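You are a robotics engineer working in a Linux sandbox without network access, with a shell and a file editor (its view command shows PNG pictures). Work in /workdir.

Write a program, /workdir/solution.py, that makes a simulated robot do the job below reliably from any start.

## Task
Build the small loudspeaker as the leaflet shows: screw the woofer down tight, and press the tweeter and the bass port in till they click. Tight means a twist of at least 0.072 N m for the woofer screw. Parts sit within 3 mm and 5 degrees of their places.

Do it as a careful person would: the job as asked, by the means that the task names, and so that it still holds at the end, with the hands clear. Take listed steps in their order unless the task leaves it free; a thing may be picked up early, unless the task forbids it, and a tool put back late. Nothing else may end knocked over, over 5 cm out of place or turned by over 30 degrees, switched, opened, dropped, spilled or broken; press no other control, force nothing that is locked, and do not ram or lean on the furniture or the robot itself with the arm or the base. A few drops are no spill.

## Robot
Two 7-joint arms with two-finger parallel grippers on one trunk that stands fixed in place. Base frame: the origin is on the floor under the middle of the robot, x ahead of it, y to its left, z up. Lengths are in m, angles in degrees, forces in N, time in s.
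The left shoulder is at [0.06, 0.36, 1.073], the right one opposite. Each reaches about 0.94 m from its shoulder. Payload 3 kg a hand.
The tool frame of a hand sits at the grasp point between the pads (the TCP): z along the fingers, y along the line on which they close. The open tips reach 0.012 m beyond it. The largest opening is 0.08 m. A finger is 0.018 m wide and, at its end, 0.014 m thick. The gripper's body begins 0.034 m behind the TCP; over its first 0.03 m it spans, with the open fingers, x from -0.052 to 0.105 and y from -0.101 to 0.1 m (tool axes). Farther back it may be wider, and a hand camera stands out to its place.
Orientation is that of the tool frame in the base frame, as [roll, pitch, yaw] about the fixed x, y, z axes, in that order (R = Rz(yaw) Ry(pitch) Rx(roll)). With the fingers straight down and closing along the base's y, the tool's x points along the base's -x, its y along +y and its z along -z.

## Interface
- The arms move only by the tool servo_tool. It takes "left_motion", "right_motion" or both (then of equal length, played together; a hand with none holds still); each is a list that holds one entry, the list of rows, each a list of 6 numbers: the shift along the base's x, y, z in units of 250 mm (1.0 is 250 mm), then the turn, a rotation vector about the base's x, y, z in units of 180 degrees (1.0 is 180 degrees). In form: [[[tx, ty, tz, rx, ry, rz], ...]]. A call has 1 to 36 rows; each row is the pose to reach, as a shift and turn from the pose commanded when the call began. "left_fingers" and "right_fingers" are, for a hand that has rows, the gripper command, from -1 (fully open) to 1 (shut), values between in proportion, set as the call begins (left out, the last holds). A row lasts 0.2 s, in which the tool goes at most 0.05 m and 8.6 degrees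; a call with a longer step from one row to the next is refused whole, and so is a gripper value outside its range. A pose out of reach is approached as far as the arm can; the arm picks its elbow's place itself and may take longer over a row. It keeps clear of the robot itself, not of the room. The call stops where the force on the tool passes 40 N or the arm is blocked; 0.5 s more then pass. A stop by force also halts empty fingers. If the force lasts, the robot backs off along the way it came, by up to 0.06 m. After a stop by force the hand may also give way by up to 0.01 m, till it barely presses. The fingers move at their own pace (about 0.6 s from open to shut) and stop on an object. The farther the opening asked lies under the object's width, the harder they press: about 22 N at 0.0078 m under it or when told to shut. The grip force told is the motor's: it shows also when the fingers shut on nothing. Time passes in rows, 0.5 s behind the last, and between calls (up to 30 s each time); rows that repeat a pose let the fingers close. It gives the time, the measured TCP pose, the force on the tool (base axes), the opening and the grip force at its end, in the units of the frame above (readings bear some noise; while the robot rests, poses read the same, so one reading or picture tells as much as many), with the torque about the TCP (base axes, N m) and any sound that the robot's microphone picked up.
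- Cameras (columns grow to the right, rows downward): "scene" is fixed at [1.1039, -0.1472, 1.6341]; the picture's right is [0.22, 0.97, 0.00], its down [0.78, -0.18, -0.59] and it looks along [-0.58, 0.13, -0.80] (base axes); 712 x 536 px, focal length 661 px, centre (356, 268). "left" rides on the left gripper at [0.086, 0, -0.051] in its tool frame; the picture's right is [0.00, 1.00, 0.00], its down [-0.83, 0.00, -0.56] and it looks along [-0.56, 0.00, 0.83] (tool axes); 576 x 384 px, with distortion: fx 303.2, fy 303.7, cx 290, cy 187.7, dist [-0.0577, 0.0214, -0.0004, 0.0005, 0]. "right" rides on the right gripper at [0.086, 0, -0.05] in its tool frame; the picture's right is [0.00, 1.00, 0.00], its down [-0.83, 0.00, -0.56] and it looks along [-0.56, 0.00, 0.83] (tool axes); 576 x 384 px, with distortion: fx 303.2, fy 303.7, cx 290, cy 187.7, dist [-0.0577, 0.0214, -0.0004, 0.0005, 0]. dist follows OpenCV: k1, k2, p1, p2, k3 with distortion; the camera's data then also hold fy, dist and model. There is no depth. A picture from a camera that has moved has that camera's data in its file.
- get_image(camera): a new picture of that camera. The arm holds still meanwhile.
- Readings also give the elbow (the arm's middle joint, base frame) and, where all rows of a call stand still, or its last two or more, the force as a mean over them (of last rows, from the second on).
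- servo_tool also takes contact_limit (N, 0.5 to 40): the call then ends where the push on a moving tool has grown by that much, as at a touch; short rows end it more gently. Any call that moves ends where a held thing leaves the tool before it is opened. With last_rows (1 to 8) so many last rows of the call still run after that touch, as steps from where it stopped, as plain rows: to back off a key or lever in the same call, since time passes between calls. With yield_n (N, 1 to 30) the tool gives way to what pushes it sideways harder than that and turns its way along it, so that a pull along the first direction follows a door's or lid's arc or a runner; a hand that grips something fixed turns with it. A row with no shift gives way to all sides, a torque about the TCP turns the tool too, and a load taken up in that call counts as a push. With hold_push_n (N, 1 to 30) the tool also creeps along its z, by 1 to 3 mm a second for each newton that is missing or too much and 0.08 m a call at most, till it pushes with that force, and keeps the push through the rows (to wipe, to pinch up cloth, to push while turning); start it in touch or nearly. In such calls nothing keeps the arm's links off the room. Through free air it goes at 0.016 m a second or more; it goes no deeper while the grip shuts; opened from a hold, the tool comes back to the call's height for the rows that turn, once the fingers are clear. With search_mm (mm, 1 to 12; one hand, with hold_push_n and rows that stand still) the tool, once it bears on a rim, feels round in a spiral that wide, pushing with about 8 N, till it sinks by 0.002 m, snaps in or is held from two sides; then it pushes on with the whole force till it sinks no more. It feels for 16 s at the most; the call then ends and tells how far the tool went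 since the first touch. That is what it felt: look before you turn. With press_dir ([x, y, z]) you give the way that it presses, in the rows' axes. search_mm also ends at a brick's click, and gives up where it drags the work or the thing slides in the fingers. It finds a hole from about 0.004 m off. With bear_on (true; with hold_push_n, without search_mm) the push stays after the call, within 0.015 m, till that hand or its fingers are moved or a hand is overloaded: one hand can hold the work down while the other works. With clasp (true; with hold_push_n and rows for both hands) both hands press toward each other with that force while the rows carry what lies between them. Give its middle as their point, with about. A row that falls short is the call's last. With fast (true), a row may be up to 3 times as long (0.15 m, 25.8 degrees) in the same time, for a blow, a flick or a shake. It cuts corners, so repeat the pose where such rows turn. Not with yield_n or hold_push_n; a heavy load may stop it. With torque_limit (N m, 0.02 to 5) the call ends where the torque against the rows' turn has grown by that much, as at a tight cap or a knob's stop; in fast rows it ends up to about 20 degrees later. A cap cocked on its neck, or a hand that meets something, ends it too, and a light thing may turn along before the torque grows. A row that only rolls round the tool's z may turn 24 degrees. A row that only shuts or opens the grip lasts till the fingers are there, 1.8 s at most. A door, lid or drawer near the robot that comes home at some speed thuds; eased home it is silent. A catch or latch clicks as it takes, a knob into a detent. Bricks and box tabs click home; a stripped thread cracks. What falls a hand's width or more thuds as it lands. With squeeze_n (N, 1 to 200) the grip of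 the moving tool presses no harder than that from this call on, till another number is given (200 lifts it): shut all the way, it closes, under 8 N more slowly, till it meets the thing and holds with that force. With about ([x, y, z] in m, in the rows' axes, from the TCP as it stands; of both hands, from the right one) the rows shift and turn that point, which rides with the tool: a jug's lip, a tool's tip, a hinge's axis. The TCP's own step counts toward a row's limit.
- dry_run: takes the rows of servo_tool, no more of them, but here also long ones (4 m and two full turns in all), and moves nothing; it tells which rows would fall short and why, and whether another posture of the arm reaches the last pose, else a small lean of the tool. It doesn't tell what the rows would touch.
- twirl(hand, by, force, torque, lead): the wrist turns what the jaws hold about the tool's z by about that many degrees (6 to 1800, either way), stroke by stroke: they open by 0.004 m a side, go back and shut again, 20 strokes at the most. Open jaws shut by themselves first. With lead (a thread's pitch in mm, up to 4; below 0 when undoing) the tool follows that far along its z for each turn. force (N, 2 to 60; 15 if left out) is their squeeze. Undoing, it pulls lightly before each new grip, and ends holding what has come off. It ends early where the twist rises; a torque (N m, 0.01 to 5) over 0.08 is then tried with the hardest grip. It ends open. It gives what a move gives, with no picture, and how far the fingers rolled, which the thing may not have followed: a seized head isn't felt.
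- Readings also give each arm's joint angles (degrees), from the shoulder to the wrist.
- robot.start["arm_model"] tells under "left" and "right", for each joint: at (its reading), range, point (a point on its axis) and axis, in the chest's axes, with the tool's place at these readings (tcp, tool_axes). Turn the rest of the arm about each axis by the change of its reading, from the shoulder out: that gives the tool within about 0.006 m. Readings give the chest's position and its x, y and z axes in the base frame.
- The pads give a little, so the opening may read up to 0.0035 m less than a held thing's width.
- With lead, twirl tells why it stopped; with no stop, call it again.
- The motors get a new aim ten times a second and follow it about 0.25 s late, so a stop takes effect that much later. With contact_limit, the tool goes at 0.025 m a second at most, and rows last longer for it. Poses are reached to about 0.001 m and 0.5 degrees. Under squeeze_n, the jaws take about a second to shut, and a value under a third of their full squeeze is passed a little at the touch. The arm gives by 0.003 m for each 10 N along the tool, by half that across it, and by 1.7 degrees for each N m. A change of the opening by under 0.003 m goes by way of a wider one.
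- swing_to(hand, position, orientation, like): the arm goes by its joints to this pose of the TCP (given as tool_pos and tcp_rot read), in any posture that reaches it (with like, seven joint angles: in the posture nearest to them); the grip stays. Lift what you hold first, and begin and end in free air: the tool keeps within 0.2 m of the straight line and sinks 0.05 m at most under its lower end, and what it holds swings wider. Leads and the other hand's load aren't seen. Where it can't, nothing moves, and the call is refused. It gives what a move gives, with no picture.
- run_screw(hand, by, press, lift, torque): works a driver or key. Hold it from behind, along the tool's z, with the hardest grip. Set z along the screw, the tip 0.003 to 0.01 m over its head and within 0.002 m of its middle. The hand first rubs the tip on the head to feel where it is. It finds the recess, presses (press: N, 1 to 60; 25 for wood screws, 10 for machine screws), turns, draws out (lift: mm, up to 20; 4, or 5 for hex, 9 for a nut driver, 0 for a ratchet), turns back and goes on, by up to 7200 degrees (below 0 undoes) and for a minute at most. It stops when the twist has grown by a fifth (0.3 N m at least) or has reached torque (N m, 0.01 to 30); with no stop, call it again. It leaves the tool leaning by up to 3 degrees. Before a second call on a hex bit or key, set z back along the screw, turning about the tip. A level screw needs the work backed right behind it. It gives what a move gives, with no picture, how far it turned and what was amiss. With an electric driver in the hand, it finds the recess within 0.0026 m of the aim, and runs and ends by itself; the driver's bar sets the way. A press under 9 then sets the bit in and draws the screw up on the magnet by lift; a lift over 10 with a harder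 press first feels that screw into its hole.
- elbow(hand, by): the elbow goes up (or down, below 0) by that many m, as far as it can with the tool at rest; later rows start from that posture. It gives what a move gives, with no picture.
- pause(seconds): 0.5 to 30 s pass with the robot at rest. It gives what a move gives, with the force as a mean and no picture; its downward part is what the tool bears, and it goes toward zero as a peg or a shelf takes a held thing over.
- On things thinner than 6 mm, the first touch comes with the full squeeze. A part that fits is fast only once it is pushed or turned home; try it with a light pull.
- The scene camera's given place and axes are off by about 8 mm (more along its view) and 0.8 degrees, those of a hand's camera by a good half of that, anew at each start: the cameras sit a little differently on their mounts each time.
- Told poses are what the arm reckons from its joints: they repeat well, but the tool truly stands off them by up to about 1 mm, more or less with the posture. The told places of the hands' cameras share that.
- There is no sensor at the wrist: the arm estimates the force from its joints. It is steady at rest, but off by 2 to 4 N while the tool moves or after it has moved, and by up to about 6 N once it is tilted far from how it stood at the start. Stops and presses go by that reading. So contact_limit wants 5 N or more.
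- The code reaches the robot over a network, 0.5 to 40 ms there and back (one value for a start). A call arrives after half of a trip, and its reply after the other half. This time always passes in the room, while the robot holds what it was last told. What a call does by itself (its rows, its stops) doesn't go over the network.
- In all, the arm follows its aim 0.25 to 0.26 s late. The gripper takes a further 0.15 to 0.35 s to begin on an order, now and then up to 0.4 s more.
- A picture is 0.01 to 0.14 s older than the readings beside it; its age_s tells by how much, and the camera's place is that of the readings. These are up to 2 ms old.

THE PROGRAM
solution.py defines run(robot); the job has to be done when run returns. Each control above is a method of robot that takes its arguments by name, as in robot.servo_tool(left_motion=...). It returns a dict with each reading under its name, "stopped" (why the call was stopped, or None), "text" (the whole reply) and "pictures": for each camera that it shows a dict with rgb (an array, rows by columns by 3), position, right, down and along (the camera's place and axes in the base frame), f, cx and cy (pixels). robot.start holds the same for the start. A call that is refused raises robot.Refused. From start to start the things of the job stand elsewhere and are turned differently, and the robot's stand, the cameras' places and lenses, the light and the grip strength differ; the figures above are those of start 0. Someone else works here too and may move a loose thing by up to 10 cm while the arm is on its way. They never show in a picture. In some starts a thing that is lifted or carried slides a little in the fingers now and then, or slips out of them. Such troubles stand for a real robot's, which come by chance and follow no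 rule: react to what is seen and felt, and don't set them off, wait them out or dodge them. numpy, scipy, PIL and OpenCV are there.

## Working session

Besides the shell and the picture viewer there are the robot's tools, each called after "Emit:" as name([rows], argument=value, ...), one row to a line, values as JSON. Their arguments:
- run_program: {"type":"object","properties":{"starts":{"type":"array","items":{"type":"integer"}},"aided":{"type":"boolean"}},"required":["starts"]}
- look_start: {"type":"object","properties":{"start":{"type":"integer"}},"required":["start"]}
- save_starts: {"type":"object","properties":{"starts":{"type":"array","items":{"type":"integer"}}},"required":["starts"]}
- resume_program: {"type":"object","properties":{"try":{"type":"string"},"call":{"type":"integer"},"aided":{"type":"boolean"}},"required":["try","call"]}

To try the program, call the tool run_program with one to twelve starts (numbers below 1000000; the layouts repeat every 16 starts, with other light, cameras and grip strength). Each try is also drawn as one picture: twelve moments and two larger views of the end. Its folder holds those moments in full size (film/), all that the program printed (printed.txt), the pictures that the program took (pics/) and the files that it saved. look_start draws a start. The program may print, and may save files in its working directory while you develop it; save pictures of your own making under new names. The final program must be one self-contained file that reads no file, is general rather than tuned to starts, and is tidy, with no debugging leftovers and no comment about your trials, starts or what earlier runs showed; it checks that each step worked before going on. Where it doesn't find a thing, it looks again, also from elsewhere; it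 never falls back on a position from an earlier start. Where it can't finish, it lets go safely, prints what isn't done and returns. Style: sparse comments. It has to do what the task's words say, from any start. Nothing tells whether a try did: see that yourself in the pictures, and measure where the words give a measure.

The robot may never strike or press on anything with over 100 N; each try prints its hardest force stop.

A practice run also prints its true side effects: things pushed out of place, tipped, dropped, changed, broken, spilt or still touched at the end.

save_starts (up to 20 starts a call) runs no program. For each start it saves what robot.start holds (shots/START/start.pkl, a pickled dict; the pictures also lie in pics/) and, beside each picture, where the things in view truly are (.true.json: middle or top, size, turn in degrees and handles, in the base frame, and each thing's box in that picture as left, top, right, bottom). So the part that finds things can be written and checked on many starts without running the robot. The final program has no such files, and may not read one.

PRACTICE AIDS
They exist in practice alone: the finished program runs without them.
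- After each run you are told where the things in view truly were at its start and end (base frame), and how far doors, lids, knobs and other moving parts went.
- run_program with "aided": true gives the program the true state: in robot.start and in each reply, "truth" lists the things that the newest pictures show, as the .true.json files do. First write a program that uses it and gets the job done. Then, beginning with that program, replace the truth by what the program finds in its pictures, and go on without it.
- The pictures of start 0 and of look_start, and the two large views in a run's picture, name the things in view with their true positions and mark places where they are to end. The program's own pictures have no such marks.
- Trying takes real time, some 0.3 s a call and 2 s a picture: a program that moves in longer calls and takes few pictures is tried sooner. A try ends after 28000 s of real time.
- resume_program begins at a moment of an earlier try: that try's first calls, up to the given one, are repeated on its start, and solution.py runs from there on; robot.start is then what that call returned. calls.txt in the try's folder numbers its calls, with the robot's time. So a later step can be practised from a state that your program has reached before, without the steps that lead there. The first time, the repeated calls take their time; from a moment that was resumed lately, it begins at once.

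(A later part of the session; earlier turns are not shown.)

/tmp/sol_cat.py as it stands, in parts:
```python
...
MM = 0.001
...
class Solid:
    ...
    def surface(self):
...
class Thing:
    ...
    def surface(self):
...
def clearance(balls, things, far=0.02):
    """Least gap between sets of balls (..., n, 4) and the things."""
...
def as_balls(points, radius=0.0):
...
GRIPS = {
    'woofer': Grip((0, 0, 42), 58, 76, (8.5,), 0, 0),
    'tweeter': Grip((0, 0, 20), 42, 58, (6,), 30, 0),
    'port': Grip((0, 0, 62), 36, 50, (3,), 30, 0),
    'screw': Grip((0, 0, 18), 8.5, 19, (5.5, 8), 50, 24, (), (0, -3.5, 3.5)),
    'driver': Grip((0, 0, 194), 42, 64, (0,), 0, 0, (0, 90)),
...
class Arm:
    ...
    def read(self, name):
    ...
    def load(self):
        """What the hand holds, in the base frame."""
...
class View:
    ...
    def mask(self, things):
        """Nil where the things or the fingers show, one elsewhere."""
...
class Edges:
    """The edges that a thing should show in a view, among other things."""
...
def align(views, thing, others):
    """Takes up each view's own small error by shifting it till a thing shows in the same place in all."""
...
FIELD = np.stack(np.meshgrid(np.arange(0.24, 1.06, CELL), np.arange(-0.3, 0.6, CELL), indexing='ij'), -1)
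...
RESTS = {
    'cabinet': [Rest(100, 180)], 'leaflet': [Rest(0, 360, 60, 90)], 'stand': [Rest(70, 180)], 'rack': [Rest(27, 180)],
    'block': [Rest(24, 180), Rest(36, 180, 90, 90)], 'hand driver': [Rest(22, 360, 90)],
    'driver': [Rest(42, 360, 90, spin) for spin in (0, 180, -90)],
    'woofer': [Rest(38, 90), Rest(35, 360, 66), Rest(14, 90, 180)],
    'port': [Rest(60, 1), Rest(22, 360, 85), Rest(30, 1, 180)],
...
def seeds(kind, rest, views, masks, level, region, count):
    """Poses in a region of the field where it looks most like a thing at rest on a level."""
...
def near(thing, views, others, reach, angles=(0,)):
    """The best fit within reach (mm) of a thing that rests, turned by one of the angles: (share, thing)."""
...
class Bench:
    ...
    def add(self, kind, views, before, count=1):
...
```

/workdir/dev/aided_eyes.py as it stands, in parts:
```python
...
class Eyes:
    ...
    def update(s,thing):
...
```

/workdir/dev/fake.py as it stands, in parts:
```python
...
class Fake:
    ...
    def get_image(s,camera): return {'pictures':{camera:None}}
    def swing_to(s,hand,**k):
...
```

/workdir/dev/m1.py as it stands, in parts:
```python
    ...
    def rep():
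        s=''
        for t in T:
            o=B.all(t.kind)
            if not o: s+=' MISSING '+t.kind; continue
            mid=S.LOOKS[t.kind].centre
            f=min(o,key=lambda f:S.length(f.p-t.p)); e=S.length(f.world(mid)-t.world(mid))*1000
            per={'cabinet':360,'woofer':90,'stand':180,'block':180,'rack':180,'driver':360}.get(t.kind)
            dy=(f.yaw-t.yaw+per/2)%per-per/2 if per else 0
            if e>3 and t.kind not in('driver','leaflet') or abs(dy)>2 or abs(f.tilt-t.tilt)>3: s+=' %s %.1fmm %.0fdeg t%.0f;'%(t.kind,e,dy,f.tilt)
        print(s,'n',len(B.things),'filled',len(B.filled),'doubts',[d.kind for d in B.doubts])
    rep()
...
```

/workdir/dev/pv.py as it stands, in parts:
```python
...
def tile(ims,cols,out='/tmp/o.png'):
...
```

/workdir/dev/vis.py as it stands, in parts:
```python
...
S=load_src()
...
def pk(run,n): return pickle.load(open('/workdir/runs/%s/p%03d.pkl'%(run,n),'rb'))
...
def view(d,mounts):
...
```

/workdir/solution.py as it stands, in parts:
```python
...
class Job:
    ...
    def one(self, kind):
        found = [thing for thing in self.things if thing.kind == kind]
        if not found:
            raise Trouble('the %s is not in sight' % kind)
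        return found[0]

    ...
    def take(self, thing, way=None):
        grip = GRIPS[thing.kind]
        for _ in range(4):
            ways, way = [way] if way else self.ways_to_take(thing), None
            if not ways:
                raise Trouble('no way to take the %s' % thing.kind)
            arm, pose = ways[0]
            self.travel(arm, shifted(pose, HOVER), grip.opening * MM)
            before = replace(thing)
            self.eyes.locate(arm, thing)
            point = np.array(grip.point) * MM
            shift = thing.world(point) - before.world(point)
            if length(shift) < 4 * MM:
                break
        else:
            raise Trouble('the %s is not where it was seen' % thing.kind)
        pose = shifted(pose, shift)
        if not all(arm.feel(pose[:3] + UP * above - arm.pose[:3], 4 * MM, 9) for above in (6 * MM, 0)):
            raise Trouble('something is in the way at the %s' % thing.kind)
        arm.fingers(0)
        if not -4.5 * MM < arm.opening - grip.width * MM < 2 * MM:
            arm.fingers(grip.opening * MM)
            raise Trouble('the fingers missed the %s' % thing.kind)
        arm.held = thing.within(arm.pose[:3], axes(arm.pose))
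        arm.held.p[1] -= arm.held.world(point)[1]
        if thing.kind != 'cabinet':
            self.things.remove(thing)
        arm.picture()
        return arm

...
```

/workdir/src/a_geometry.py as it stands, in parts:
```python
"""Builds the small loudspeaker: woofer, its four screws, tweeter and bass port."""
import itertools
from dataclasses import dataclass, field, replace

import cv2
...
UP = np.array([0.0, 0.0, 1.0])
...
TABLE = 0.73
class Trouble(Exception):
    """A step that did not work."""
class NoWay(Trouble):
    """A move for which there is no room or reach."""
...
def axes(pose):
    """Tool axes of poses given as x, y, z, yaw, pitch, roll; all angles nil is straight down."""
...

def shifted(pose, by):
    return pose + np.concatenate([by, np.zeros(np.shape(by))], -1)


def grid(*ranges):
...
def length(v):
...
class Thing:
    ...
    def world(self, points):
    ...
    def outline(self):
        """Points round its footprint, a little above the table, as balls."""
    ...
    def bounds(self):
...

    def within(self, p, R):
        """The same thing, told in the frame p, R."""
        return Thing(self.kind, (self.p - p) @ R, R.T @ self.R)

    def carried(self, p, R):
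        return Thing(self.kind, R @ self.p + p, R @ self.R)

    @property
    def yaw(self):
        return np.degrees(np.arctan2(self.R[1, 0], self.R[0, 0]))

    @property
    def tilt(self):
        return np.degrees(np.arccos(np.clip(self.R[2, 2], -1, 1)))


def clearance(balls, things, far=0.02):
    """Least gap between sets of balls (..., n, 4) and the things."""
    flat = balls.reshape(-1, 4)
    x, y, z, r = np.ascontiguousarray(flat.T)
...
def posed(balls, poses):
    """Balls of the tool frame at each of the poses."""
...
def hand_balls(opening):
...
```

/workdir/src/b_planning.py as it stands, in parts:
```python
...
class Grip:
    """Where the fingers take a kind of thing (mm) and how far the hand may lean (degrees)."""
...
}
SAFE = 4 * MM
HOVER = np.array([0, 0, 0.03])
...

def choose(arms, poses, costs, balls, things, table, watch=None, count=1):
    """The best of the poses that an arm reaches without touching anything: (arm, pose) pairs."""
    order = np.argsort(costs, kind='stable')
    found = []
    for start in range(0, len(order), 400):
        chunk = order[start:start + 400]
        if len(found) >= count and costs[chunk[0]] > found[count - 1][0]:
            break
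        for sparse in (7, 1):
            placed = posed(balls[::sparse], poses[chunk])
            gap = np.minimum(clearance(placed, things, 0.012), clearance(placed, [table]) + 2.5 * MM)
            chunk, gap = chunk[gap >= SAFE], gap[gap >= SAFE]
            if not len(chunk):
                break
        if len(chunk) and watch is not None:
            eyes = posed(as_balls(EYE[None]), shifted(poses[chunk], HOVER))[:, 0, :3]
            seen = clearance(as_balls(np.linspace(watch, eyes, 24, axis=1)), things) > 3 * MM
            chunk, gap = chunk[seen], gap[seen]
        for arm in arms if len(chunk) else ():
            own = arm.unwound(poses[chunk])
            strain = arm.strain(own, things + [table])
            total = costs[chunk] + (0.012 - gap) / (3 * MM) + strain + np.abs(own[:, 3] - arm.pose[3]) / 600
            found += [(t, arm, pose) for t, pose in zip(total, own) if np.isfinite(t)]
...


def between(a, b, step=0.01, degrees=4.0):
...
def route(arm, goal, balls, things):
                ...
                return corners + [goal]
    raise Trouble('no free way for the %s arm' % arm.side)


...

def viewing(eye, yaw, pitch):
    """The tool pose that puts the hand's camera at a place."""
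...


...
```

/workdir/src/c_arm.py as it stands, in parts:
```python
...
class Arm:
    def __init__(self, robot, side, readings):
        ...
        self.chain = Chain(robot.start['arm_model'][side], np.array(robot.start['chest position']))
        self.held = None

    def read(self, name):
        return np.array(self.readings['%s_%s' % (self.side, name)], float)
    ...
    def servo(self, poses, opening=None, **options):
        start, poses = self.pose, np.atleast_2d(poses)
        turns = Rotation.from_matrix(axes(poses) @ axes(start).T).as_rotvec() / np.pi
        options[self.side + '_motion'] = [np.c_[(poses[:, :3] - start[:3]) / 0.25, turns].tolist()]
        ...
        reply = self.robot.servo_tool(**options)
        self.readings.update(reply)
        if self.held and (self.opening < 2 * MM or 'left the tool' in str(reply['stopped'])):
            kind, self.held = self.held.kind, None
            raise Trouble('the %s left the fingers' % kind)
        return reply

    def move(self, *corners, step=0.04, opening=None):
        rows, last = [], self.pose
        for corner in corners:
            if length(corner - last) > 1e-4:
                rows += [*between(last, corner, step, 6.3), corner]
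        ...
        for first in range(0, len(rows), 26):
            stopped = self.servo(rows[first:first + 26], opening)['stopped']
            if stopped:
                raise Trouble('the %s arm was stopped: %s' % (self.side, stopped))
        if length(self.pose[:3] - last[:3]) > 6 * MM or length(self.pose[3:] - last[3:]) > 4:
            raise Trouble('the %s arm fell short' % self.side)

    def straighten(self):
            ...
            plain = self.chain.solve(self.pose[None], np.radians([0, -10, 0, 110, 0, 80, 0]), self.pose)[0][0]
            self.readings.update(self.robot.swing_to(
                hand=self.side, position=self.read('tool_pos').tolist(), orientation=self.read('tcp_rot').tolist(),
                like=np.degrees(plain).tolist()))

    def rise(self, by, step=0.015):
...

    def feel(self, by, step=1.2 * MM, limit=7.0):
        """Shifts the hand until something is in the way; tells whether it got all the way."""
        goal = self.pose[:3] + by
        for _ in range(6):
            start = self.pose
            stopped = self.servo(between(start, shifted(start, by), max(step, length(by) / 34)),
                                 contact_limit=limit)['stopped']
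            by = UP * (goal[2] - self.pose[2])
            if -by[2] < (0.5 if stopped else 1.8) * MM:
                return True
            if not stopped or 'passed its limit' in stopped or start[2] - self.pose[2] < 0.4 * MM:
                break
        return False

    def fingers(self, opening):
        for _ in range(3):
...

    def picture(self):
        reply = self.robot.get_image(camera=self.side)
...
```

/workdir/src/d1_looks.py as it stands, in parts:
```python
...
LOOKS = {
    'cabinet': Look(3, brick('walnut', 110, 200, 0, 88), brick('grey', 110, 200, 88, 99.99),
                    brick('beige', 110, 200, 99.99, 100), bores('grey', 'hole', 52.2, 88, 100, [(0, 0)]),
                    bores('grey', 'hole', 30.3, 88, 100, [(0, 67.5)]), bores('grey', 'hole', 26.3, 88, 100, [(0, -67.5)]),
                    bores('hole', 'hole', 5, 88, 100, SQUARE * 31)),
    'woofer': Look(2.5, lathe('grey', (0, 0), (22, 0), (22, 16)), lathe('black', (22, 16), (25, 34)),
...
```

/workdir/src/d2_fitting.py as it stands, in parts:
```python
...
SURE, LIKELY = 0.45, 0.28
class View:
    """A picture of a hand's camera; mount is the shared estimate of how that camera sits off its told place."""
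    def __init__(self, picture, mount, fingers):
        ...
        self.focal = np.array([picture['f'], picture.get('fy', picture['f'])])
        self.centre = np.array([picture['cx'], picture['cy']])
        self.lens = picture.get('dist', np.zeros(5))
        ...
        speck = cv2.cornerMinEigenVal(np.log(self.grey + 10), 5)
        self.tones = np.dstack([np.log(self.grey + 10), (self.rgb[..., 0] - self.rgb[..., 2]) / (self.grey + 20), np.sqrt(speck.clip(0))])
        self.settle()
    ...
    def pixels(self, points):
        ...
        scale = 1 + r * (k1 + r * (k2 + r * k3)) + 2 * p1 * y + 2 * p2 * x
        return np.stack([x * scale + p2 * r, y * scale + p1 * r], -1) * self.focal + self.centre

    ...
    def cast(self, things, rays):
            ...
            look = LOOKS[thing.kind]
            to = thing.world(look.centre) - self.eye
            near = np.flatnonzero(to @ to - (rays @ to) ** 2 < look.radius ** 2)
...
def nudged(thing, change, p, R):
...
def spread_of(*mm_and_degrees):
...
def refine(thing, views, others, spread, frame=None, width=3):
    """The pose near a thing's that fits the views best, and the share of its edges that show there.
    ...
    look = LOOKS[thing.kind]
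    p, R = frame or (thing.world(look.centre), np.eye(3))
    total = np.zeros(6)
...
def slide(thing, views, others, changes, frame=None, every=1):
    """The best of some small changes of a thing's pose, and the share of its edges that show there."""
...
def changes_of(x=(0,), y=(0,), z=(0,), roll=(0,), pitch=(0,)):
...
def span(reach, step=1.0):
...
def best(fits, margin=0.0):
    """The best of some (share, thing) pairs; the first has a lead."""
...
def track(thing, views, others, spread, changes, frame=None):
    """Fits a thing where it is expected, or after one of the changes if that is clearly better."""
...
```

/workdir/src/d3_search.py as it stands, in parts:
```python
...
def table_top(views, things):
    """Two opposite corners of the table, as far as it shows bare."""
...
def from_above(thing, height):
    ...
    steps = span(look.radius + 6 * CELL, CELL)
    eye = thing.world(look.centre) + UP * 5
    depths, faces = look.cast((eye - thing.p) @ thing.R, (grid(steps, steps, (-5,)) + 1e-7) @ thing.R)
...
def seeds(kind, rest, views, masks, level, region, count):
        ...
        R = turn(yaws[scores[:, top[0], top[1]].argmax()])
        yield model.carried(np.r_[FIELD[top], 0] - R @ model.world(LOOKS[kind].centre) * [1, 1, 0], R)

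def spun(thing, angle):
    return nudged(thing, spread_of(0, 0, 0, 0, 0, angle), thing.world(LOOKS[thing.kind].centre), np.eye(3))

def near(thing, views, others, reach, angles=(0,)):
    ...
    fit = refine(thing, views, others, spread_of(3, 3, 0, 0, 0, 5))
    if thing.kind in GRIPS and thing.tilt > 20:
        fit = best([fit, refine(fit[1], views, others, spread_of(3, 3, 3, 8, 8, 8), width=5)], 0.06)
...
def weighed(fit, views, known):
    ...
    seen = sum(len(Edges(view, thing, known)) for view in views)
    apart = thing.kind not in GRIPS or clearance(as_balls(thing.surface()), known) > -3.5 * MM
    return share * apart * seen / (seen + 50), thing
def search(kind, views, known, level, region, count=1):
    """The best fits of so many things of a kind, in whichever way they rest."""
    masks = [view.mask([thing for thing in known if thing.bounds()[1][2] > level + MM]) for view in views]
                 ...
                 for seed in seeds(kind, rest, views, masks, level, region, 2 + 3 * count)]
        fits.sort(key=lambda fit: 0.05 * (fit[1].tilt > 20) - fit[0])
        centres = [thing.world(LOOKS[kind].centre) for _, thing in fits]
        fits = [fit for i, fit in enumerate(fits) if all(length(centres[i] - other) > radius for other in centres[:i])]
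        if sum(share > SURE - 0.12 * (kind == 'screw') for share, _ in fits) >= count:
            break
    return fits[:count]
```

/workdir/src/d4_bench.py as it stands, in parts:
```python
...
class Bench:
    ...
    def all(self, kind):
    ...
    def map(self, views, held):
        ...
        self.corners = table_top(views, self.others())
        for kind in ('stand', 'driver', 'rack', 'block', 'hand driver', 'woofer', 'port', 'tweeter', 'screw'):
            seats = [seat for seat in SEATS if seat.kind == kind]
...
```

```bash
cd /workdir/dev && cat > m6.py <<'EOF'
from vis import *
C=pickle.load(open('/workdir/dev/cal.pkl','rb'))
for run in sys.argv[1:]:
    M,c,O=C[run]; D=[pk(run,n) for n in range(1,18)]; V=[view(d,M) for d in D]
    T=[S.Thing('cabinet',*c)]+[S.Thing(*o) for o in O]
    known=[t for t in T if t.kind in('cabinet','leaflet','stand','driver')]
    S.align(V,T[0],[])
    region=(S.FIELD[...,0]>.335)&(S.FIELD[...,1]>-.17)
    masks=[v.mask(known) for v in V]
    sd=list(S.seeds('rack',S.RESTS['rack'][0],V,masks,S.TABLE,region,5))
    print(run,[t.p for t in T if t.kind=='rack'])
    for s in sd:
        sh,f=S.near(s,V,known,6,(-3,0,3)); print('  ',s.p,round(s.yaw),round(sh,2),f.p,round(f.yaw), sum(len(S.Edges(v,f,known)) for v in V))
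EOF
python m6.py 034_start5 034_start9 035_start30
```

```text
034_start5 []
   [0.94 0.09 0.73] 0 0.39 [0.94 0.09 0.73] 0 1303
   [0.74 0.03 0.73] 88 0.21 [0.75 0.03 0.73] 90 1767
   [0.75 0.11 0.73] 88 0.32 [0.75 0.11 0.73] 90 1445
   [0.89 0.04 0.73] 88 0.17 [0.89 0.04 0.73] 90 1455
   [0.68 0.11 0.73] 88 0.48 [0.68 0.11 0.73] 90 985
034_start9 []
   [ 0.93 -0.01  0.73] 0 0.42 [ 0.94 -0.01  0.73] 0 1342
   [ 0.75 -0.06  0.73] 95 0.2 [ 0.75 -0.07  0.73] 90 1794
   [0.75 0.01 0.73] 88 0.31 [0.75 0.01 0.73] 90 1458
   [0.68 0.01 0.73] 88 0.47 [0.68 0.01 0.73] 90 970
   [ 0.68 -0.06  0.73] 88 0.27 [ 0.68 -0.07  0.73] 90 1407
035_start30 []
   [ 0.94 -0.01  0.73] 0 0.55 [ 0.94 -0.01  0.73] 0 1344
   [0.75 0.01 0.73] 88 0.24 [0.75 0.01 0.73] 90 1634
   [0.68 0.01 0.73] 88 0.34 [0.68 0.01 0.73] 90 1192
   [ 0.75 -0.06  0.73] 95 0.2 [ 0.76 -0.07  0.73] 90 1880
   [ 0.94 -0.05  0.73] 0 0.28 [ 0.94 -0.05  0.73] 0 1346
```

```bash
cd /workdir && python - <<'EOF'
p='src/d3_search.py'; s=open(p).read()
s=s.replace("apart = thing.kind not in GRIPS or clearance(as_balls(thing.surface()), known) > -3.5 * MM","apart = clearance(as_balls(thing.surface()), known) > -(3.5 if thing.kind in GRIPS else 10) * MM")
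open(p,'w').write(s)
p='src/d4_bench.py'; s=open(p).read()
s=s.replace("('stand', 'driver', 'rack', 'block', 'hand driver',","('stand', 'driver', 'block', 'rack', 'hand driver',")
open(p,'w').write(s)
p='dev/m1.py'; s=open(p).read()
s=s.replace("'driver':360}","'driver':180}")
s=s.replace("'n',len(B.things)","'rack',[(r.p[:2]*100).round().tolist() for r in B.all('rack')],'n',len(B.things)")
open(p,'w').write(s)
EOF
cd dev && (timeout 570 python m1.py 034_start5 034_start9 > /tmp/o1 2>&1 & timeout 570 python m1.py 035_start29 035_start31 > /tmp/o2 2>&1; wait; cat /tmp/o1 /tmp/o2)
```

```text
== 034_start5 first [2.89 1.47] -0.0  rack [[94.0, 9.0]] n 15 filled 0 doubts ['screw']
   all: rack [[94.0, 9.0]] n 15 filled 0 doubts ['screw']
   wall 0.552 want 0.551 corners [ 0.34 -0.06  1.06  0.54] times 16 23
== 034_start9 first [-8.24 -3.49] -0.3  screw 180.8mm 0deg t0; rack [[94.0, -1.0]] n 15 filled 0 doubts ['screw', 'screw']
   all: screw 127.5mm 0deg t83; rack [[94.0, -1.0]] n 15 filled 0 doubts ['screw']
   wall 0.514 want 0.51 corners [ 0.34 -0.16  1.06  0.44] times 24 42
== 035_start29 first [-1.09 -3.23] -0.1  screw 154.8mm 0deg t0; rack [[94.0, 9.0]] n 15 filled 0 doubts ['screw', 'screw', 'screw']
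   all: rack [[94.0, 9.0]] n 15 filled 0 doubts ['screw', 'screw']
   wall 0.599 want 0.6 corners [ 0.34 -0.06  1.06  0.48] times 28 21
== 035_start31 first [1.25 2.32] -0.4  rack [[94.0, -1.0]] n 15 filled 0 doubts ['screw']
   all: rack [[94.0, -1.0]] n 15 filled 0 doubts ['screw']
   wall 0.51 want 0.51 corners [ 0.34 -0.16  1.06  0.44] times 15 23
```

```bash
cd /workdir && grep -h "drive " runs/035_start30/printed.txt runs/035_start31/printed.txt runs/034_start8/printed.txt | cut -c1-330; grep -n "drive<" runs/035_start30/log.txt | head -24 | cut -c1-230; cat dev/s5.py
```

```text
   drive 0 8.8 [((2.6),0,0.1,8),((5.8),0,0.41,51),((5.9),1,-0.02,-9),((5.9),0,0.2,-9),((6.4),1,0.05,-22)]
   drive 3 10.2 [((2.2),0,0.12,-48),((5.7),0,0.35,-105),((5.2),1,-0.05,-150),((6.2),0,0.25,-150),((6.4),1,0.22,172),((6.4),0,0.16,172),((7.0),1,0.09,141)]
   drive 1 7.8 [((0.6),0,0.07,-91),((3.0),0,0.04,-116),((6.0),1,0.11,22),((6.2),0,0.07,22),((6.8),1,0.04,14),((6.9),0,0.01,14),((6.3),1,0.04,11)]
   drive 2 8.7 [((0.4),0,0.0,-52),((2.5),0,-0.01,53),((5.3),1,0.16,55),((6.0),0,0.31,55),((5.6),1,-0.09,47)]
   drive 0 8.9 [((0.5),0,0.01,52),((2.7),0,0.03,95),((4.1),1,-0.02,-170),((5.1),0,0.0,172),((5.4),1,0.03,136),((4.8),0,-0.08,118),((5.6),1,0.03,111)]
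   drive 3 7.7 [((0.7),0,0.11,89),((3.0),0,0.1,97),((6.1),1,-0.01,-135),((6.2),0,-0.07,-135),((5.6),1,-0.01,-145)]
   drive 1 7.5 [((0.6),0,0.06,45),((2.8),0,0.14,37),((5.1),1,-0.01,-126),((5.1),0,0.06,-126),((4.3),1,-0.09,-130)]
   drive 2 8.1 [((0.5),0,-0.16,21),((2.7),0,-0.07,74),((4.9),1,-0.15,125),((5.9),0,0.03,125),((5.3),1,0.13,121)]
   drive 0 18.3 [((2.9),0,0.0),((5.9),0,0.1),((7.7),0,0.1),((9.4),0,0.08),((12.7),0,0.04),((12.7),1,0.22),((12.7),0,0.09),((12.7),1,-0.06)]
   drive 3 8.7 [((0.2),0,0.03,-89),((2.5),0,0.02,-14),((3.6),1,-0.01,71),((4.6),0,0.13,71),((5.2),1,-0.1,64),((5.3),0,-0.15,64),((5.5),1,-0.02,61)]
   drive 1 7.1 [((0.6),0,-0.03,26),((3.1),0,-0.02,2),((5.3),1,-0.05,174),((6.3),0,0.14,174),((5.2),1,-0.02,170)]
   drive 2 7.4 [((2.4),0,-0.05,90),((3.8),1,-0.07,96),((5.0),0,0.17,96),((4.5),1,-0.01,87)]
149:149 t236.7 l move<go<travel<drive<drive_screws [0.72, 0.1157, 1.0552] [179.9, -0.1, 176.1] w0.0418 F[-0.3, 0.5, -6.3] q[17, 29, 4, 80, -2, 71, 18] 
150:150 t239.9 l move<go<travel<drive<drive_screws [0.5273, -0.0622, 1.0501] [-179.9, 0.1, -180.0] w0.0418 F[-2.5, -0.9, -2.4] q[32, 15, 12, 102, -3, 63, 44] 
151:151 pic 39 left locate<locate_held<aim<drive<drive_screws
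152:152 t240.9 l sink<drive<drive_screws [0.5257, -0.0625, 1.0459] [-180.0, 0.0, -180.0] w0.0418 F[0.1, -0.2, -3.9] q[32, 15, 12, 102, -3, 63, 44] 
153:153 t241.6 l sink<drive<drive_screws [0.5257, -0.0626, 1.0414] [-180.0, 0.0, -180.0] w0.0418 F[-0.7, 0.5, -3.4] q[32, 16, 12, 103, -4, 62, 44] 
154:154 t242.3 l sink<drive<drive_screws [0.5259, -0.0627, 1.0384] [-180.0, 0.0, -180.0] w0.0418 F[-1.4, 0.4, -4.0] q[32, 16, 12, 103, -4, 62, 45] 
155:155 t244.5 l feel<drive<drive_screws [0.5263, -0.0625, 1.0338] [-180.0, 0.1, -180.0] w0.0418 F[-0.1, -1.6, -1.1] q[32, 16, 12, 103, -4, 61, 45] ['stopped in row 7 (left hand): the force on the tool changed by as much as was as
156:156 t245.7 l feel<drive<drive_screws [0.526, -0.0624, 1.0337] [-180.0, 0.2, -180.0] w0.0418 F[0.2, -1.1, 2.5] q[32, 16, 12, 103, -4, 61, 45] 
157:157 t252.2 l drive<drive_screws [0.5266, -0.0627, 1.0311] [-180.0, 0.2, -179.9] w0.0418 F[0.7, 0.0, 4.6] q[32, 16, 12, 104, -4, 61, 45] 
158:158 t258.8 l drive<drive_screws [0.5264, -0.0622, 1.0279] [180.0, 0.2, -179.7] w0.0418 F[-0.5, -0.7, 3.3] q[32, 16, 12, 104, -4, 60, 45] 
159:159 t260.2 l drive<drive_screws [0.5253, -0.062, 1.0278] [180.0, 0.2, -179.4] w0.0418 F[-1.3, -1.1, -1.5] q[32, 16, 12, 104, -4, 60, 45] ['stopped in row 5 (left hand): the force on the tool changed by as much as was asked; th
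160:160 t266.8 l drive<drive_screws [0.5255, -0.0622, 1.0278] [-179.9, 0.2, -179.4] w0.0418 F[-1.4, -0.7, 3.6] q[32, 16, 12, 104, -4, 60, 45] 
161:161 t268.9 l drive<drive_screws [0.5256, -0.0624, 1.0273] [-179.9, 0.2, -179.3] w0.0421 F[0.3, -0.8, -5.8] q[32, 16, 12, 104, -4, 60, 45] ['stopped in row 8 (left hand): the force on the tool changed by as much as was asked; t
162:162 t269.9 l rise<drive<drive_screws [0.5256, -0.0623, 1.0562] [180.0, 0.2, -179.4] w0.0421 F[-0.4, 0.4, -3.2] q[32, 15, 12, 102, -3, 64, 45] 
163:163 t271.2 l move<go<travel<drive<drive_screws [0.5834, 0.0028, 1.0494] [-179.8, 0.1, -179.9] w0.0421 F[-1.5, -0.7, -4.9] q[26, 16, 9, 101, -3, 63, 36] 
164:164 pic 40 left locate<locate_held<aim<drive<drive_screws
165:165 t272.2 l sink<drive<drive_screws [0.5838, 0.0042, 1.0465] [-179.9, 0.1, -179.9] w0.0421 F[-1.1, -0.1, -2.6] q[26, 16, 9, 101, -3, 63, 36] 
166:166 t273.2 l sink<drive<drive_screws [0.5822, 0.0038, 1.0415] [-179.9, 0.1, -179.9] w0.0421 F[-2.5, 0.2, -3.5] q[26, 16, 9, 102, -3, 62, 36] 
167:167 t273.9 l sink<drive<drive_screws [0.5843, 0.0044, 1.0378] [-179.9, 0.1, -179.9] w0.0421 F[-2.4, -1.3, -2.5] q[26, 16, 9, 102, -3, 62, 36] 
168:168 t276.2 l feel<drive<drive_screws [0.5836, 0.0042, 1.033] [-179.8, 0.0, -179.9] w0.0421 F[-1.1, -0.6, -2.6] q[26, 16, 9, 102, -3, 61, 36] ['stopped in row 7 (left hand): the force on the tool changed by as much as was asked
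169:169 t277.3 l feel<drive<drive_screws [0.5836, 0.004, 1.0329] [-179.9, 0.0, -179.9] w0.0421 F[-1.1, 0.0, 2.4] q[26, 17, 9, 102, -3, 61, 36] 
170:170 t283.9 l drive<drive_screws [0.5837, 0.0038, 1.0307] [-179.9, 0.0, -179.9] w0.0421 F[-0.9, 0.0, 2.7] q[26, 17, 9, 102, -3, 61, 36] 
171:171 t290.4 l drive<drive_screws [0.584, 0.0038, 1.0272] [-179.9, 0.1, -179.3] w0.0421 F[-1.6, -0.5, 3.9] q[26, 17, 9, 103, -3, 60, 37] 
172:172 t293.9 l drive<drive_screws [0.584, 0.0045, 1.0277] [-179.8, 0.3, -179.6] w0.0421 F[0.7, -0.3, -3.6] q[26, 17, 9, 103, -3, 60, 36] ['stopped in row 15 (left hand): the force on the tool changed by as much as was asked; the
from vis import *
from collections import defaultdict
C=pickle.load(open('/workdir/dev/cal.pkl','rb')); G=defaultdict(list)
for run in C:
    M,c,O=C[run]; V=[view(pk(run,n),M) for n in range(1,18)]; T=[S.Thing('cabinet',*c)]+[S.Thing(*o) for o in O]
    for t in T:
        sc,f=S.refine(t,V,[o for o in T if o is not t],S.spread_of(2,2,2,0,0,1)); G[t.kind].append([*(f.p-t.p)*1000,sc])
for k,x in G.items(): x=np.array(x); print(k.ljust(12),len(x),'mean',np.median(x,0),'sd',x.std(0))
```

```bash
cd /workdir && python - <<'EOF'
p='src/b_planning.py'; s=open(p).read()
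a=s.index('SAFE = 4 * MM'); b=s.index('def choose(')
s=s[:a]+'''SIDE_GRIPS = {
    'woofer': Grip((0, 0, 42), 58, 76, (8.5, 10), 50, 0, (0,), (0, -3, 3)),
    'tweeter': Grip((0, 0, 20), 42, 58, (4, 7), 50, 0, (0,), (0, -3, 3)),
    'port': Grip((0, 0, 62), 36, 50, (3, 6), 50, 0, (0,), (0, -3, 3)),
    'screw': Grip((0, 0, 18), 8.5, 19, (9, 10), 30, 0, (0,), (0, -2.5, 2.5, -5, 5)),
    'driver': Grip((0, 0, 175), 42, 64, (0,), 45, 0, (0,)),
}
TAIL_GRIPS = {
    'woofer': Grip((0, 0, 8), 44, 62, (4,), 50, 0),
    'tweeter': Grip((0, 0, 5), 29.6, 46, (6,), 50, 0),
    'port': Grip((0, 0, 8), 25.2, 42, (3,), 50, 0),
    'screw': Grip((0, 0, 4), 4.8, 16, (6,), 50, 0),
}
SAFE = 4 * MM
HOVER = np.array([0, 0, 0.03])
EYE = np.array([0.086, 0.0, -0.05])


def grip_for(thing):
    grips = GRIPS if thing.upright else SIDE_GRIPS if thing.tilt < 130 else TAIL_GRIPS
    if thing.kind not in grips:
        raise NoWay('the %s has fallen over' % thing.kind)
    return grips[thing.kind]


def effort(poses):
    return (poses[:, 4] / 40) ** 2 + (poses[:, 5] / 16) ** 2


def grasps(thing):
    """Poses from which the fingers can close on a thing, and what speaks against each."""
    grip = grip_for(thing)
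    pitches = [p for p in range(-40, 51, 5) if abs(p) <= grip.pitch]
    rolls = [r for r in range(-24, 25, 8) if abs(r) <= grip.skew]
    yaws = [a + b for a in grip.across for b in (0, 180)] or range(0, 360, 10)
    heading = thing.yaw if thing.upright else np.degrees(np.arctan2(thing.R[1, 2], thing.R[0, 2]))
    along, depth, yaw, pitch, roll = grid(grip.along, grip.depths, np.add(yaws, heading), pitches, rolls).T
    poses = np.c_[np.tile(thing.world(np.array(grip.point) * MM), (len(yaw), 1)), yaw, pitch, roll]
    R = axes(poses)
    poses = shifted(poses, -(R[:, :, 0] * along[:, None] + R[:, :, 2] * depth[:, None]) * MM)
    costs = effort(poses) + 0.2 * (depth - grip.depths[0]) + np.abs(along) / max(*grip.along, 1)
    if thing.upright:
        panel_hidden = thing.kind == 'driver' and np.abs(np.sin(np.radians(yaw - heading)))
        return poses, costs + 1.5 * panel_hidden + np.maximum(0, -pitch) / 60
    lean = np.degrees(np.arccos(np.clip(-R[:, :, 2] @ thing.R[:, 2], -1, 1)))
    fits = clearance(posed(hand_balls(grip.width * MM), poses), [thing]) > -MM
    return poses[fits], (costs + lean / 6)[fits]


'''+s[b:]
s=s.replace('''def choose(arms, poses, costs, balls, things, table, watch=None, count=1):
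    """The best of the poses that an arm reaches without touching anything: (arm, pose) pairs."""''','''def choose(arms, poses, costs, balls, things, table, watch=None, hover=HOVER, count=1):
    """The best of the poses that an arm reaches without touching anything: (arm, pose) pairs.

    The camera must see the point to watch when the hand hovers over the pose."""''')
s=s.replace("shifted(poses[chunk], HOVER)","shifted(poses[chunk], hover)")
s=s.replace("raise Trouble('no free way","raise NoWay('no free way")
a=s.index('def viewing(')
s=s[:a]+'''def viewing(target, distance, yaw, pitch):
    """Tool poses that aim the hand's camera at a point from a distance."""
    distance, yaw, pitch = np.broadcast_arrays(*np.atleast_1d(distance, yaw, pitch))
    poses = np.c_[np.broadcast_to(target, (len(yaw), 3)), yaw, pitch, 0 * yaw]
    offsets = EYE + np.outer(distance, [-0.56, 0, 0.83])
    return shifted(poses, -np.einsum('nij,nj->ni', axes(poses), offsets))
'''
open(p,'w').write(s)

p='src/a_geometry.py'; s=open(p).read()
s=s.replace('''        return np.degrees(np.arccos(np.clip(self.R[2, 2], -1, 1)))
''','''        return np.degrees(np.arccos(np.clip(self.R[2, 2], -1, 1)))

    @property
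    def upright(self):
        return self.tilt < 15
''')
s=s.replace('''def shifted(pose, by):''','''def turn_between(a, b):
    """The rotation vector, in degrees, that takes the axes a to the axes b."""
    return Rotation.from_matrix(b @ a.T).as_rotvec(degrees=True)


def shifted(pose, by):''')
open(p,'w').write(s)

p='src/d2_fitting.py'; s=open(p).read()
open(p,'w').write(s)
p='src/d3_search.py'; s=open(p).read()
s=s.replace("thing.kind in GRIPS and thing.tilt > 20","thing.kind in GRIPS and not thing.upright")
s=s.replace("0.05 * (fit[1].tilt > 20) - fit[0]","-fit[0] - 0.05 * fit[1].upright")
s=s.replace("thing.world(LOOKS[thing.kind].centre), np.eye(3))","centre(thing), np.eye(3))")
s=s.replace("centres = [thing.world(LOOKS[kind].centre) for _, thing in fits]","centres = [centre(thing) for _, thing in fits]")
s=s.replace("R @ model.world(LOOKS[kind].centre) * [1, 1, 0]","R @ centre(model) * [1, 1, 0]")
s=s.replace("eye = thing.world(look.centre) + UP * 5","eye = centre(thing) + UP * 5")
s=s.replace('''"""The best fits of so many things of a kind, in whichever way they rest."""''','''"""Fits of a kind of thing, best first, of which so many are wanted; they may rest in any way."""''')
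s=s.replace("SURE - 0.12 * (kind == 'screw')","SURE - 0.1 * (kind == 'screw')")
s=s.replace("    return fits[:count]\n","    return fits\n")
open(p,'w').write(s)
p='src/d1_looks.py'; s=open(p).read()
s+='''

def centre(thing):
    return thing.world(LOOKS[thing.kind].centre)
'''
open(p,'w').write(s)
p='src/d2_fitting.py'; s=open(p).read()
s=s.replace("to = thing.world(look.centre) - self.eye","to = centre(thing) - self.eye")
s=s.replace("frame or (thing.world(look.centre), np.eye(3))","frame or (centre(thing), np.eye(3))")
s=s.replace("self.centre = np.array([picture['cx'], picture['cy']])","self.middle = np.array([picture['cx'], picture['cy']])").replace("* self.focal + self.centre","* self.focal + self.middle")
s=s.replace('''        self.tones = np.dstack([np.log(self.grey + 10), (self.rgb[..., 0] - self.rgb[..., 2]) / (self.grey + 20), np.sqrt(speck.clip(0))])''','''        warmth = (self.rgb[..., 0] - self.rgb[..., 2]) / (self.grey + 20)
        self.tones = np.dstack([np.log(self.grey + 10), warmth, np.sqrt(speck.clip(0))])''')
open(p,'w').write(s)
EOF
git mv 2>/dev/null; mv src/c_arm.py src/e_arm.py
cat > src/d4_bench.py <<'EOF'


# ---------------------------------------------------------------- the map of the table

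@dataclass(frozen=True)
class Seat:
    """A part's place in the cabinet (mm): its foot when home, how much higher it first rests, and the hole's mouth."""
    kind: str
    foot: tuple
    proud: float
    mouth: float

    def at(self, above=0.0):
        return np.add(self.foot, UP * above) * MM

    @property
    def depth(self):
        return (self.mouth - self.foot[2] - self.proud) * MM


WOOFER = Seat('woofer', (0, 0, 66), 0, 100)
SCREWS = [Seat('screw', (x, y, 87), 5, 103) for x, y in ((-31, -31), (31, 31), (-31, 31), (31, -31))]
TWEETER = Seat('tweeter', (0, 67.5, 85), 1, 100)
PORT = Seat('port', (0, -67.5, 40), 1, 100)
SEATS = [WOOFER, *SCREWS, TWEETER, PORT]
HOLSTER = np.array([0, 0, 6]) * MM
PARTS = ('woofer', 'port', 'tweeter', 'screw')
ENOUGH = {'screw': LIKELY, 'cabinet': SURE}


class Bench:
    def __init__(self):
        self.things, self.doubts = [], []
        self.filled, self.fast = set(), set()
        self.table = Thing('table', np.array([1.02, 0, TABLE]))
        self.corners, self.floor = None, np.zeros((0, 2), np.float32)

    def all(self, kind):
        return [thing for thing in self.things if thing.kind == kind]

    def one(self, kind):
        if not self.all(kind):
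            raise Trouble('the %s is not in sight' % kind)
        return self.all(kind)[0]

    def lacking(self, kind, held):
        """How many parts of a kind are neither in the cabinet, nor on the map, nor among the held kinds."""
        empty = [seat for seat in SEATS if seat.kind == kind and seat not in self.filled]
        return max(0, len(empty) - len(self.all(kind)) - held.count(kind))

    def rider(self, seat):
        cabinet = self.one('cabinet')
        return Thing(seat.kind, cabinet.world(seat.at(seat.proud * (seat not in self.fast))), cabinet.R)

    def others(self, *without):
        """What may hide a thing or show behind it."""
        seats = [seat for seat in SEATS if seat in self.filled and seat not in without]
        return [thing for thing in self.things if thing.kind in LOOKS and thing not in without] + [
            self.rider(seat) for seat in seats]

    def obstacles(self, *without):
        """All but the table; the parts in the cabinet go with it."""
        seats = SEATS if any(thing.kind == 'cabinet' for thing in without) else ()
        return self.others(*without, *seats) + self.all('wall') + [thing for _, thing in self.doubts]

    def room(self, points):
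        """How far the points keep inside the part of the table that is in use."""
        return min(min(cv2.pointPolygonTest(self.floor, tuple(point), True) for point in points[:, :2]) + 0.025,
                   (points[:, :2] - self.corners[0]).min(), (self.corners[1] - points[:, :2]).min())

    def find_cabinet(self, views):
        share, cabinet = best(search('cabinet', views, [], TABLE, 1) or [(0, None)])
        if share < LIKELY:
            raise Trouble('the cabinet is not in sight')
        ways = [refine(spun(cabinet, angle), views, [], spread_of(3, 3, 3, 0, 0, 2)) for angle in (0, 180)]
        if self.filled:
            ways = [(thing.R[:, 0] @ self.one('cabinet').R[:, 0], thing) for _, thing in ways]
        cabinet = best(ways)[1]
        return replace(cabinet, p=np.r_[cabinet.p[:2], TABLE])

    def map_large(self, views, held):
        """Finds all but the parts anew; held lists the kinds that are in a hand."""
        cabinet, before = self.find_cabinet(views), self.things
        self.things, self.doubts = [cabinet], []
        align(views, cabinet, self.others(cabinet))
        for kind in ('leaflet', 'stand', 'driver', 'block', 'rack', 'hand driver'):
            if kind in held:
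                continue
            fits = [self.in_stand(views)] if kind == 'driver' and self.all('stand') else []
            if not fits or fits[0][0] < LIKELY:
                fits = search(kind, views, self.others(), TABLE, 1 if kind == 'leaflet' else self.on_table())
            self.things += [thing for share, thing in fits[:1] if share > LIKELY] or [
                thing for thing in before if thing.kind == kind and kind not in GRIPS]
            if kind == 'leaflet':
                self.corners = table_top(views, self.others())
        back = max([0.44] + [thing.bounds()[1][1] - 0.17 for thing in self.all('leaflet')])
        self.things.append(Thing('wall', np.array([0, back + 0.07, TABLE])))

    def on_table(self):
        return ((FIELD > self.corners[0] - 0.005) & (FIELD < self.corners[1])).all(-1)

    def in_stand(self, views):
        stand = self.one('stand')
        return near(Thing('driver', stand.world(HOLSTER), stand.R), views, self.others(), 3, range(0, 360, 15))

    def search_part(self, kind, views, region, count):
        """Fits of parts that lie on the table or on the cabinet."""
        top = (self.one('cabinet').distance(as_balls(FIELD, TABLE + 0.01).reshape(-1, 3)) < 0).reshape(region.shape)
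        fits = search(kind, views, self.others(), TABLE, region & ~top, count)
        if sum(share > SURE - 0.1 for share, _ in fits) < count:
            fits += search(kind, views, self.others(), TABLE + 0.1, region & top, count)
        return sorted(fits, key=lambda fit: -fit[0] - 0.05 * fit[1].upright)

    def map_parts(self, views, held, sure):
        """Finds the loose parts; those that are not sure enough, or have fallen over, become doubts."""
        region = self.on_table() & (length(FIELD - self.one('cabinet').p[:2]) < 0.4)
        for kind in PARTS:
            count = self.lacking(kind, held)
            fits = self.search_part(kind, views, region, count)[:count + 3] if count else []
            self.things += [thing for share, thing in fits[:count] if share > sure and thing.upright]
            if self.lacking(kind, held):
                self.doubts += [(share, thing) for share, thing in fits if share > 0.18 and thing not in self.things]
        outlines = [thing.outline()[:, :2] for thing in self.others()]
        self.floor = cv2.convexHull(np.float32(np.vstack([self.floor, *outlines])))[:, 0]

    def confirm(self, doubt, views):
        """Adds the part that close views show at or near a doubtful one."""
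        fits = self.search_part(doubt.kind, views, length(FIELD - centre(doubt)[:2]) < 0.02, 1)
        self.things += [thing for share, thing in fits[:1] if share > ENOUGH.get(doubt.kind, SURE)]

    def in_seat(self, seat, views):
        """How well a part shows at a seat, and where it is."""
        rider, others = self.rider(seat), self.others(seat)
        angles = (0, *span(42, 6)) if seat is WOOFER else (0,)
        fits = [slide(spun(rider, angle), views, others, changes_of(z=span(1)), every=2) for angle in angles]
        return track(best(fits, 0.05)[1], views, others, spread_of(0.7, 0.7, 1.5, 1, 1, 2), changes_of(z=range(-5, 11)))

    def check_seat(self, seat, views):
        """Notes whether a seat is filled; a part that sits askew in it counts as loose."""
        share, part = self.in_seat(seat, views)
        rider = self.rider(seat)
        off = part.within(rider.p, rider.R)
        if share > ENOUGH.get(seat.kind, SURE):
            if length(off.p[:2]) > 3 * MM or off.p[2] > 3 * MM or seat is WOOFER and abs(off.yaw) > 2.5:
                self.things.append(part)
            else:
                self.filled.add(seat)

    def locate(self, views, thing, *held):
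        """Brings the place of a thing that rests up to date."""
        turning = np.clip(np.degrees(1.5 * MM / LOOKS[thing.kind].radius), 2, 6)
        share, seen = track(thing, views, self.others(thing) + list(held), spread_of(1.5, 1.5, 0, 0, 0, turning),
                            changes_of(span(7), span(7)), (centre(thing), np.eye(3)))
        if share < ENOUGH.get(thing.kind, 0.35):
            raise Trouble('the %s is not where it was seen' % thing.kind)
        thing.p, thing.R = seen.p, seen.R
EOF
python - <<'EOF'
p='/workdir/src/e_arm.py'; s=open(p).read()
s=s.replace('''        self.held = None

    def read''','''        self.mount = np.zeros(6)
        self.held = self.pinch = None
        self.clicks = 0

    def read''')
s=s.replace('''    @property
    def load(self):
        """What the hand holds, in the base frame."""
        return self.held.carried(self.pose[:3], axes(self.pose))
''','''    @property
    def frame(self):
        pose = self.pose
        return pose[:3], axes(pose)

    @property
    def load(self):
        """What the hand holds, in the base frame."""
        return self.held.carried(*self.frame)
''')
s=s.replace("turns = Rotation.from_matrix(axes(poses) @ axes(start).T).as_rotvec() / np.pi","turns = turn_between(axes(start), axes(poses)) / 180")
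s=s.replace('''        self.readings.update(reply)
        if self.held and (self.opening < 2 * MM or 'left the tool' in str(reply['stopped'])):
            kind, self.held = self.held.kind, None
            raise Trouble('the %s left the fingers' % kind)
        return reply
''','''        self.readings.update(reply)
        self.clicks += 'snap' in reply['text']
        stopped = reply['stopped'] or ''
        if self.held and (self.opening < 1.5 * MM or 'left the tool' in stopped):
            kind, self.held = self.held.kind, None
            raise Trouble('the %s left the fingers' % kind)
        if 'was blocked' in stopped:
            raise Trouble('the %s arm was blocked' % self.side)
        return stopped
''')
s=s.replace("stopped = self.servo(rows[first:first + 26], opening)['stopped']","stopped = self.servo(rows[first:first + 26], opening)")
s=s.replace("or length(self.pose[3:] - last[3:]) > 4:","or length(turn_between(axes(self.pose), axes(last))) > 4:")
s=s.replace('''            self.readings.update(self.robot.swing_to(
                hand=self.side, position=self.read('tool_pos').tolist(), orientation=self.read('tcp_rot').tolist(),
                like=np.degrees(plain).tolist()))
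''','''            with suppress(self.robot.Refused):
                self.readings.update(self.robot.swing_to(
                    hand=self.side, position=self.read('tool_pos').tolist(),
                    orientation=self.read('tcp_rot').tolist(), like=np.degrees(plain).tolist()))
''')
a=s.index('    def feel('); b=s.index('    def fingers(')
s=s[:a]+'''    def feel(self, by, step=1.2 * MM, limit=7.0):
        """Shifts the hand downward until something is in the way; tells whether it got all the way."""
        goal = self.pose[:3] + by
        for _ in range(6):
            start = self.pose
            stopped = self.servo(between(start, shifted(start, by), max(step, length(by) / 34)), contact_limit=limit)
            by = UP * (goal[2] - self.pose[2])
            if -by[2] < (0.5 if stopped else 1.8) * MM:
                return True
            if not stopped or 'passed its limit' in stopped or start[2] - self.pose[2] < 0.4 * MM:
                break
        return False

'''+s[b:]
a=s.index('    def picture(')
s=s[:a]+'''    def view(self, masked=False):
        """A new picture; masked leaves out the held thing like the fingers."""
        picture = self.robot.get_image(camera=self.side)['pictures'][self.side]
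        p, R = self.frame
        fingers = [Thing('finger', p + R[:, 1] * side * self.opening / 2, R * [side, side, 1]) for side in (-1, 1)]
        return View(picture, self.mount, fingers + ([self.load] if masked and self.held else []))

    def see_gripped(self, view, others):
        """Finds how closing the fingers has moved a thing."""
        p, R = self.frame
        spread = spread_of(0.6, 0.4, 0.1, 3 if self.held.kind == 'screw' else 0.7, 1, 2)
        share, seen = refine(self.load, [view], others, spread, (p + R @ self.pinch, R))
        if share > LIKELY:
            self.held = seen.within(p, R)

    def see_held(self, view, others):
        """Finds how a thing has slid in the fingers."""
        p, R = self.frame
        frame = p + R @ self.pinch, R
        step = np.degrees(0.6 * MM / max(length(self.held.p - self.pinch), 0.02))
        spread = spread_of(1, 0.5, 2, 2, 2, 1)
        fit = track(self.load, [view], others, spread,
                    changes_of(z=range(-2, 6), roll=span(4 * step, step), pitch=span(max(6 * step, 4), step)), frame)
        if fit[0] < SURE + 0.1 * (self.held.kind in PARTS[:3]):
            changes = changes_of(x=span(4.5, 1.5), z=np.arange(-3, 13, 1.5), pitch=span(5, 2 * step))
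            fit = best([fit] + [track(nudged(self.load, spread_of(0, 0, 0, 0, pitch, 0), *frame), [view], others,
                                      spread, changes, frame) for pitch in span(30, 10)], 0.08)
        if fit[0] < LIKELY:
            raise Trouble('the %s does not show in the fingers' % self.held.kind)
        self.held = fit[1].within(p, R)
'''
open(p,'w').write(s)
p='/workdir/src/a_geometry.py'; s=open(p).read()
s=s.replace("import itertools\n","import itertools\nfrom contextlib import suppress\n")
open(p,'w').write(s)
EOF
```

```text
(no output)
```

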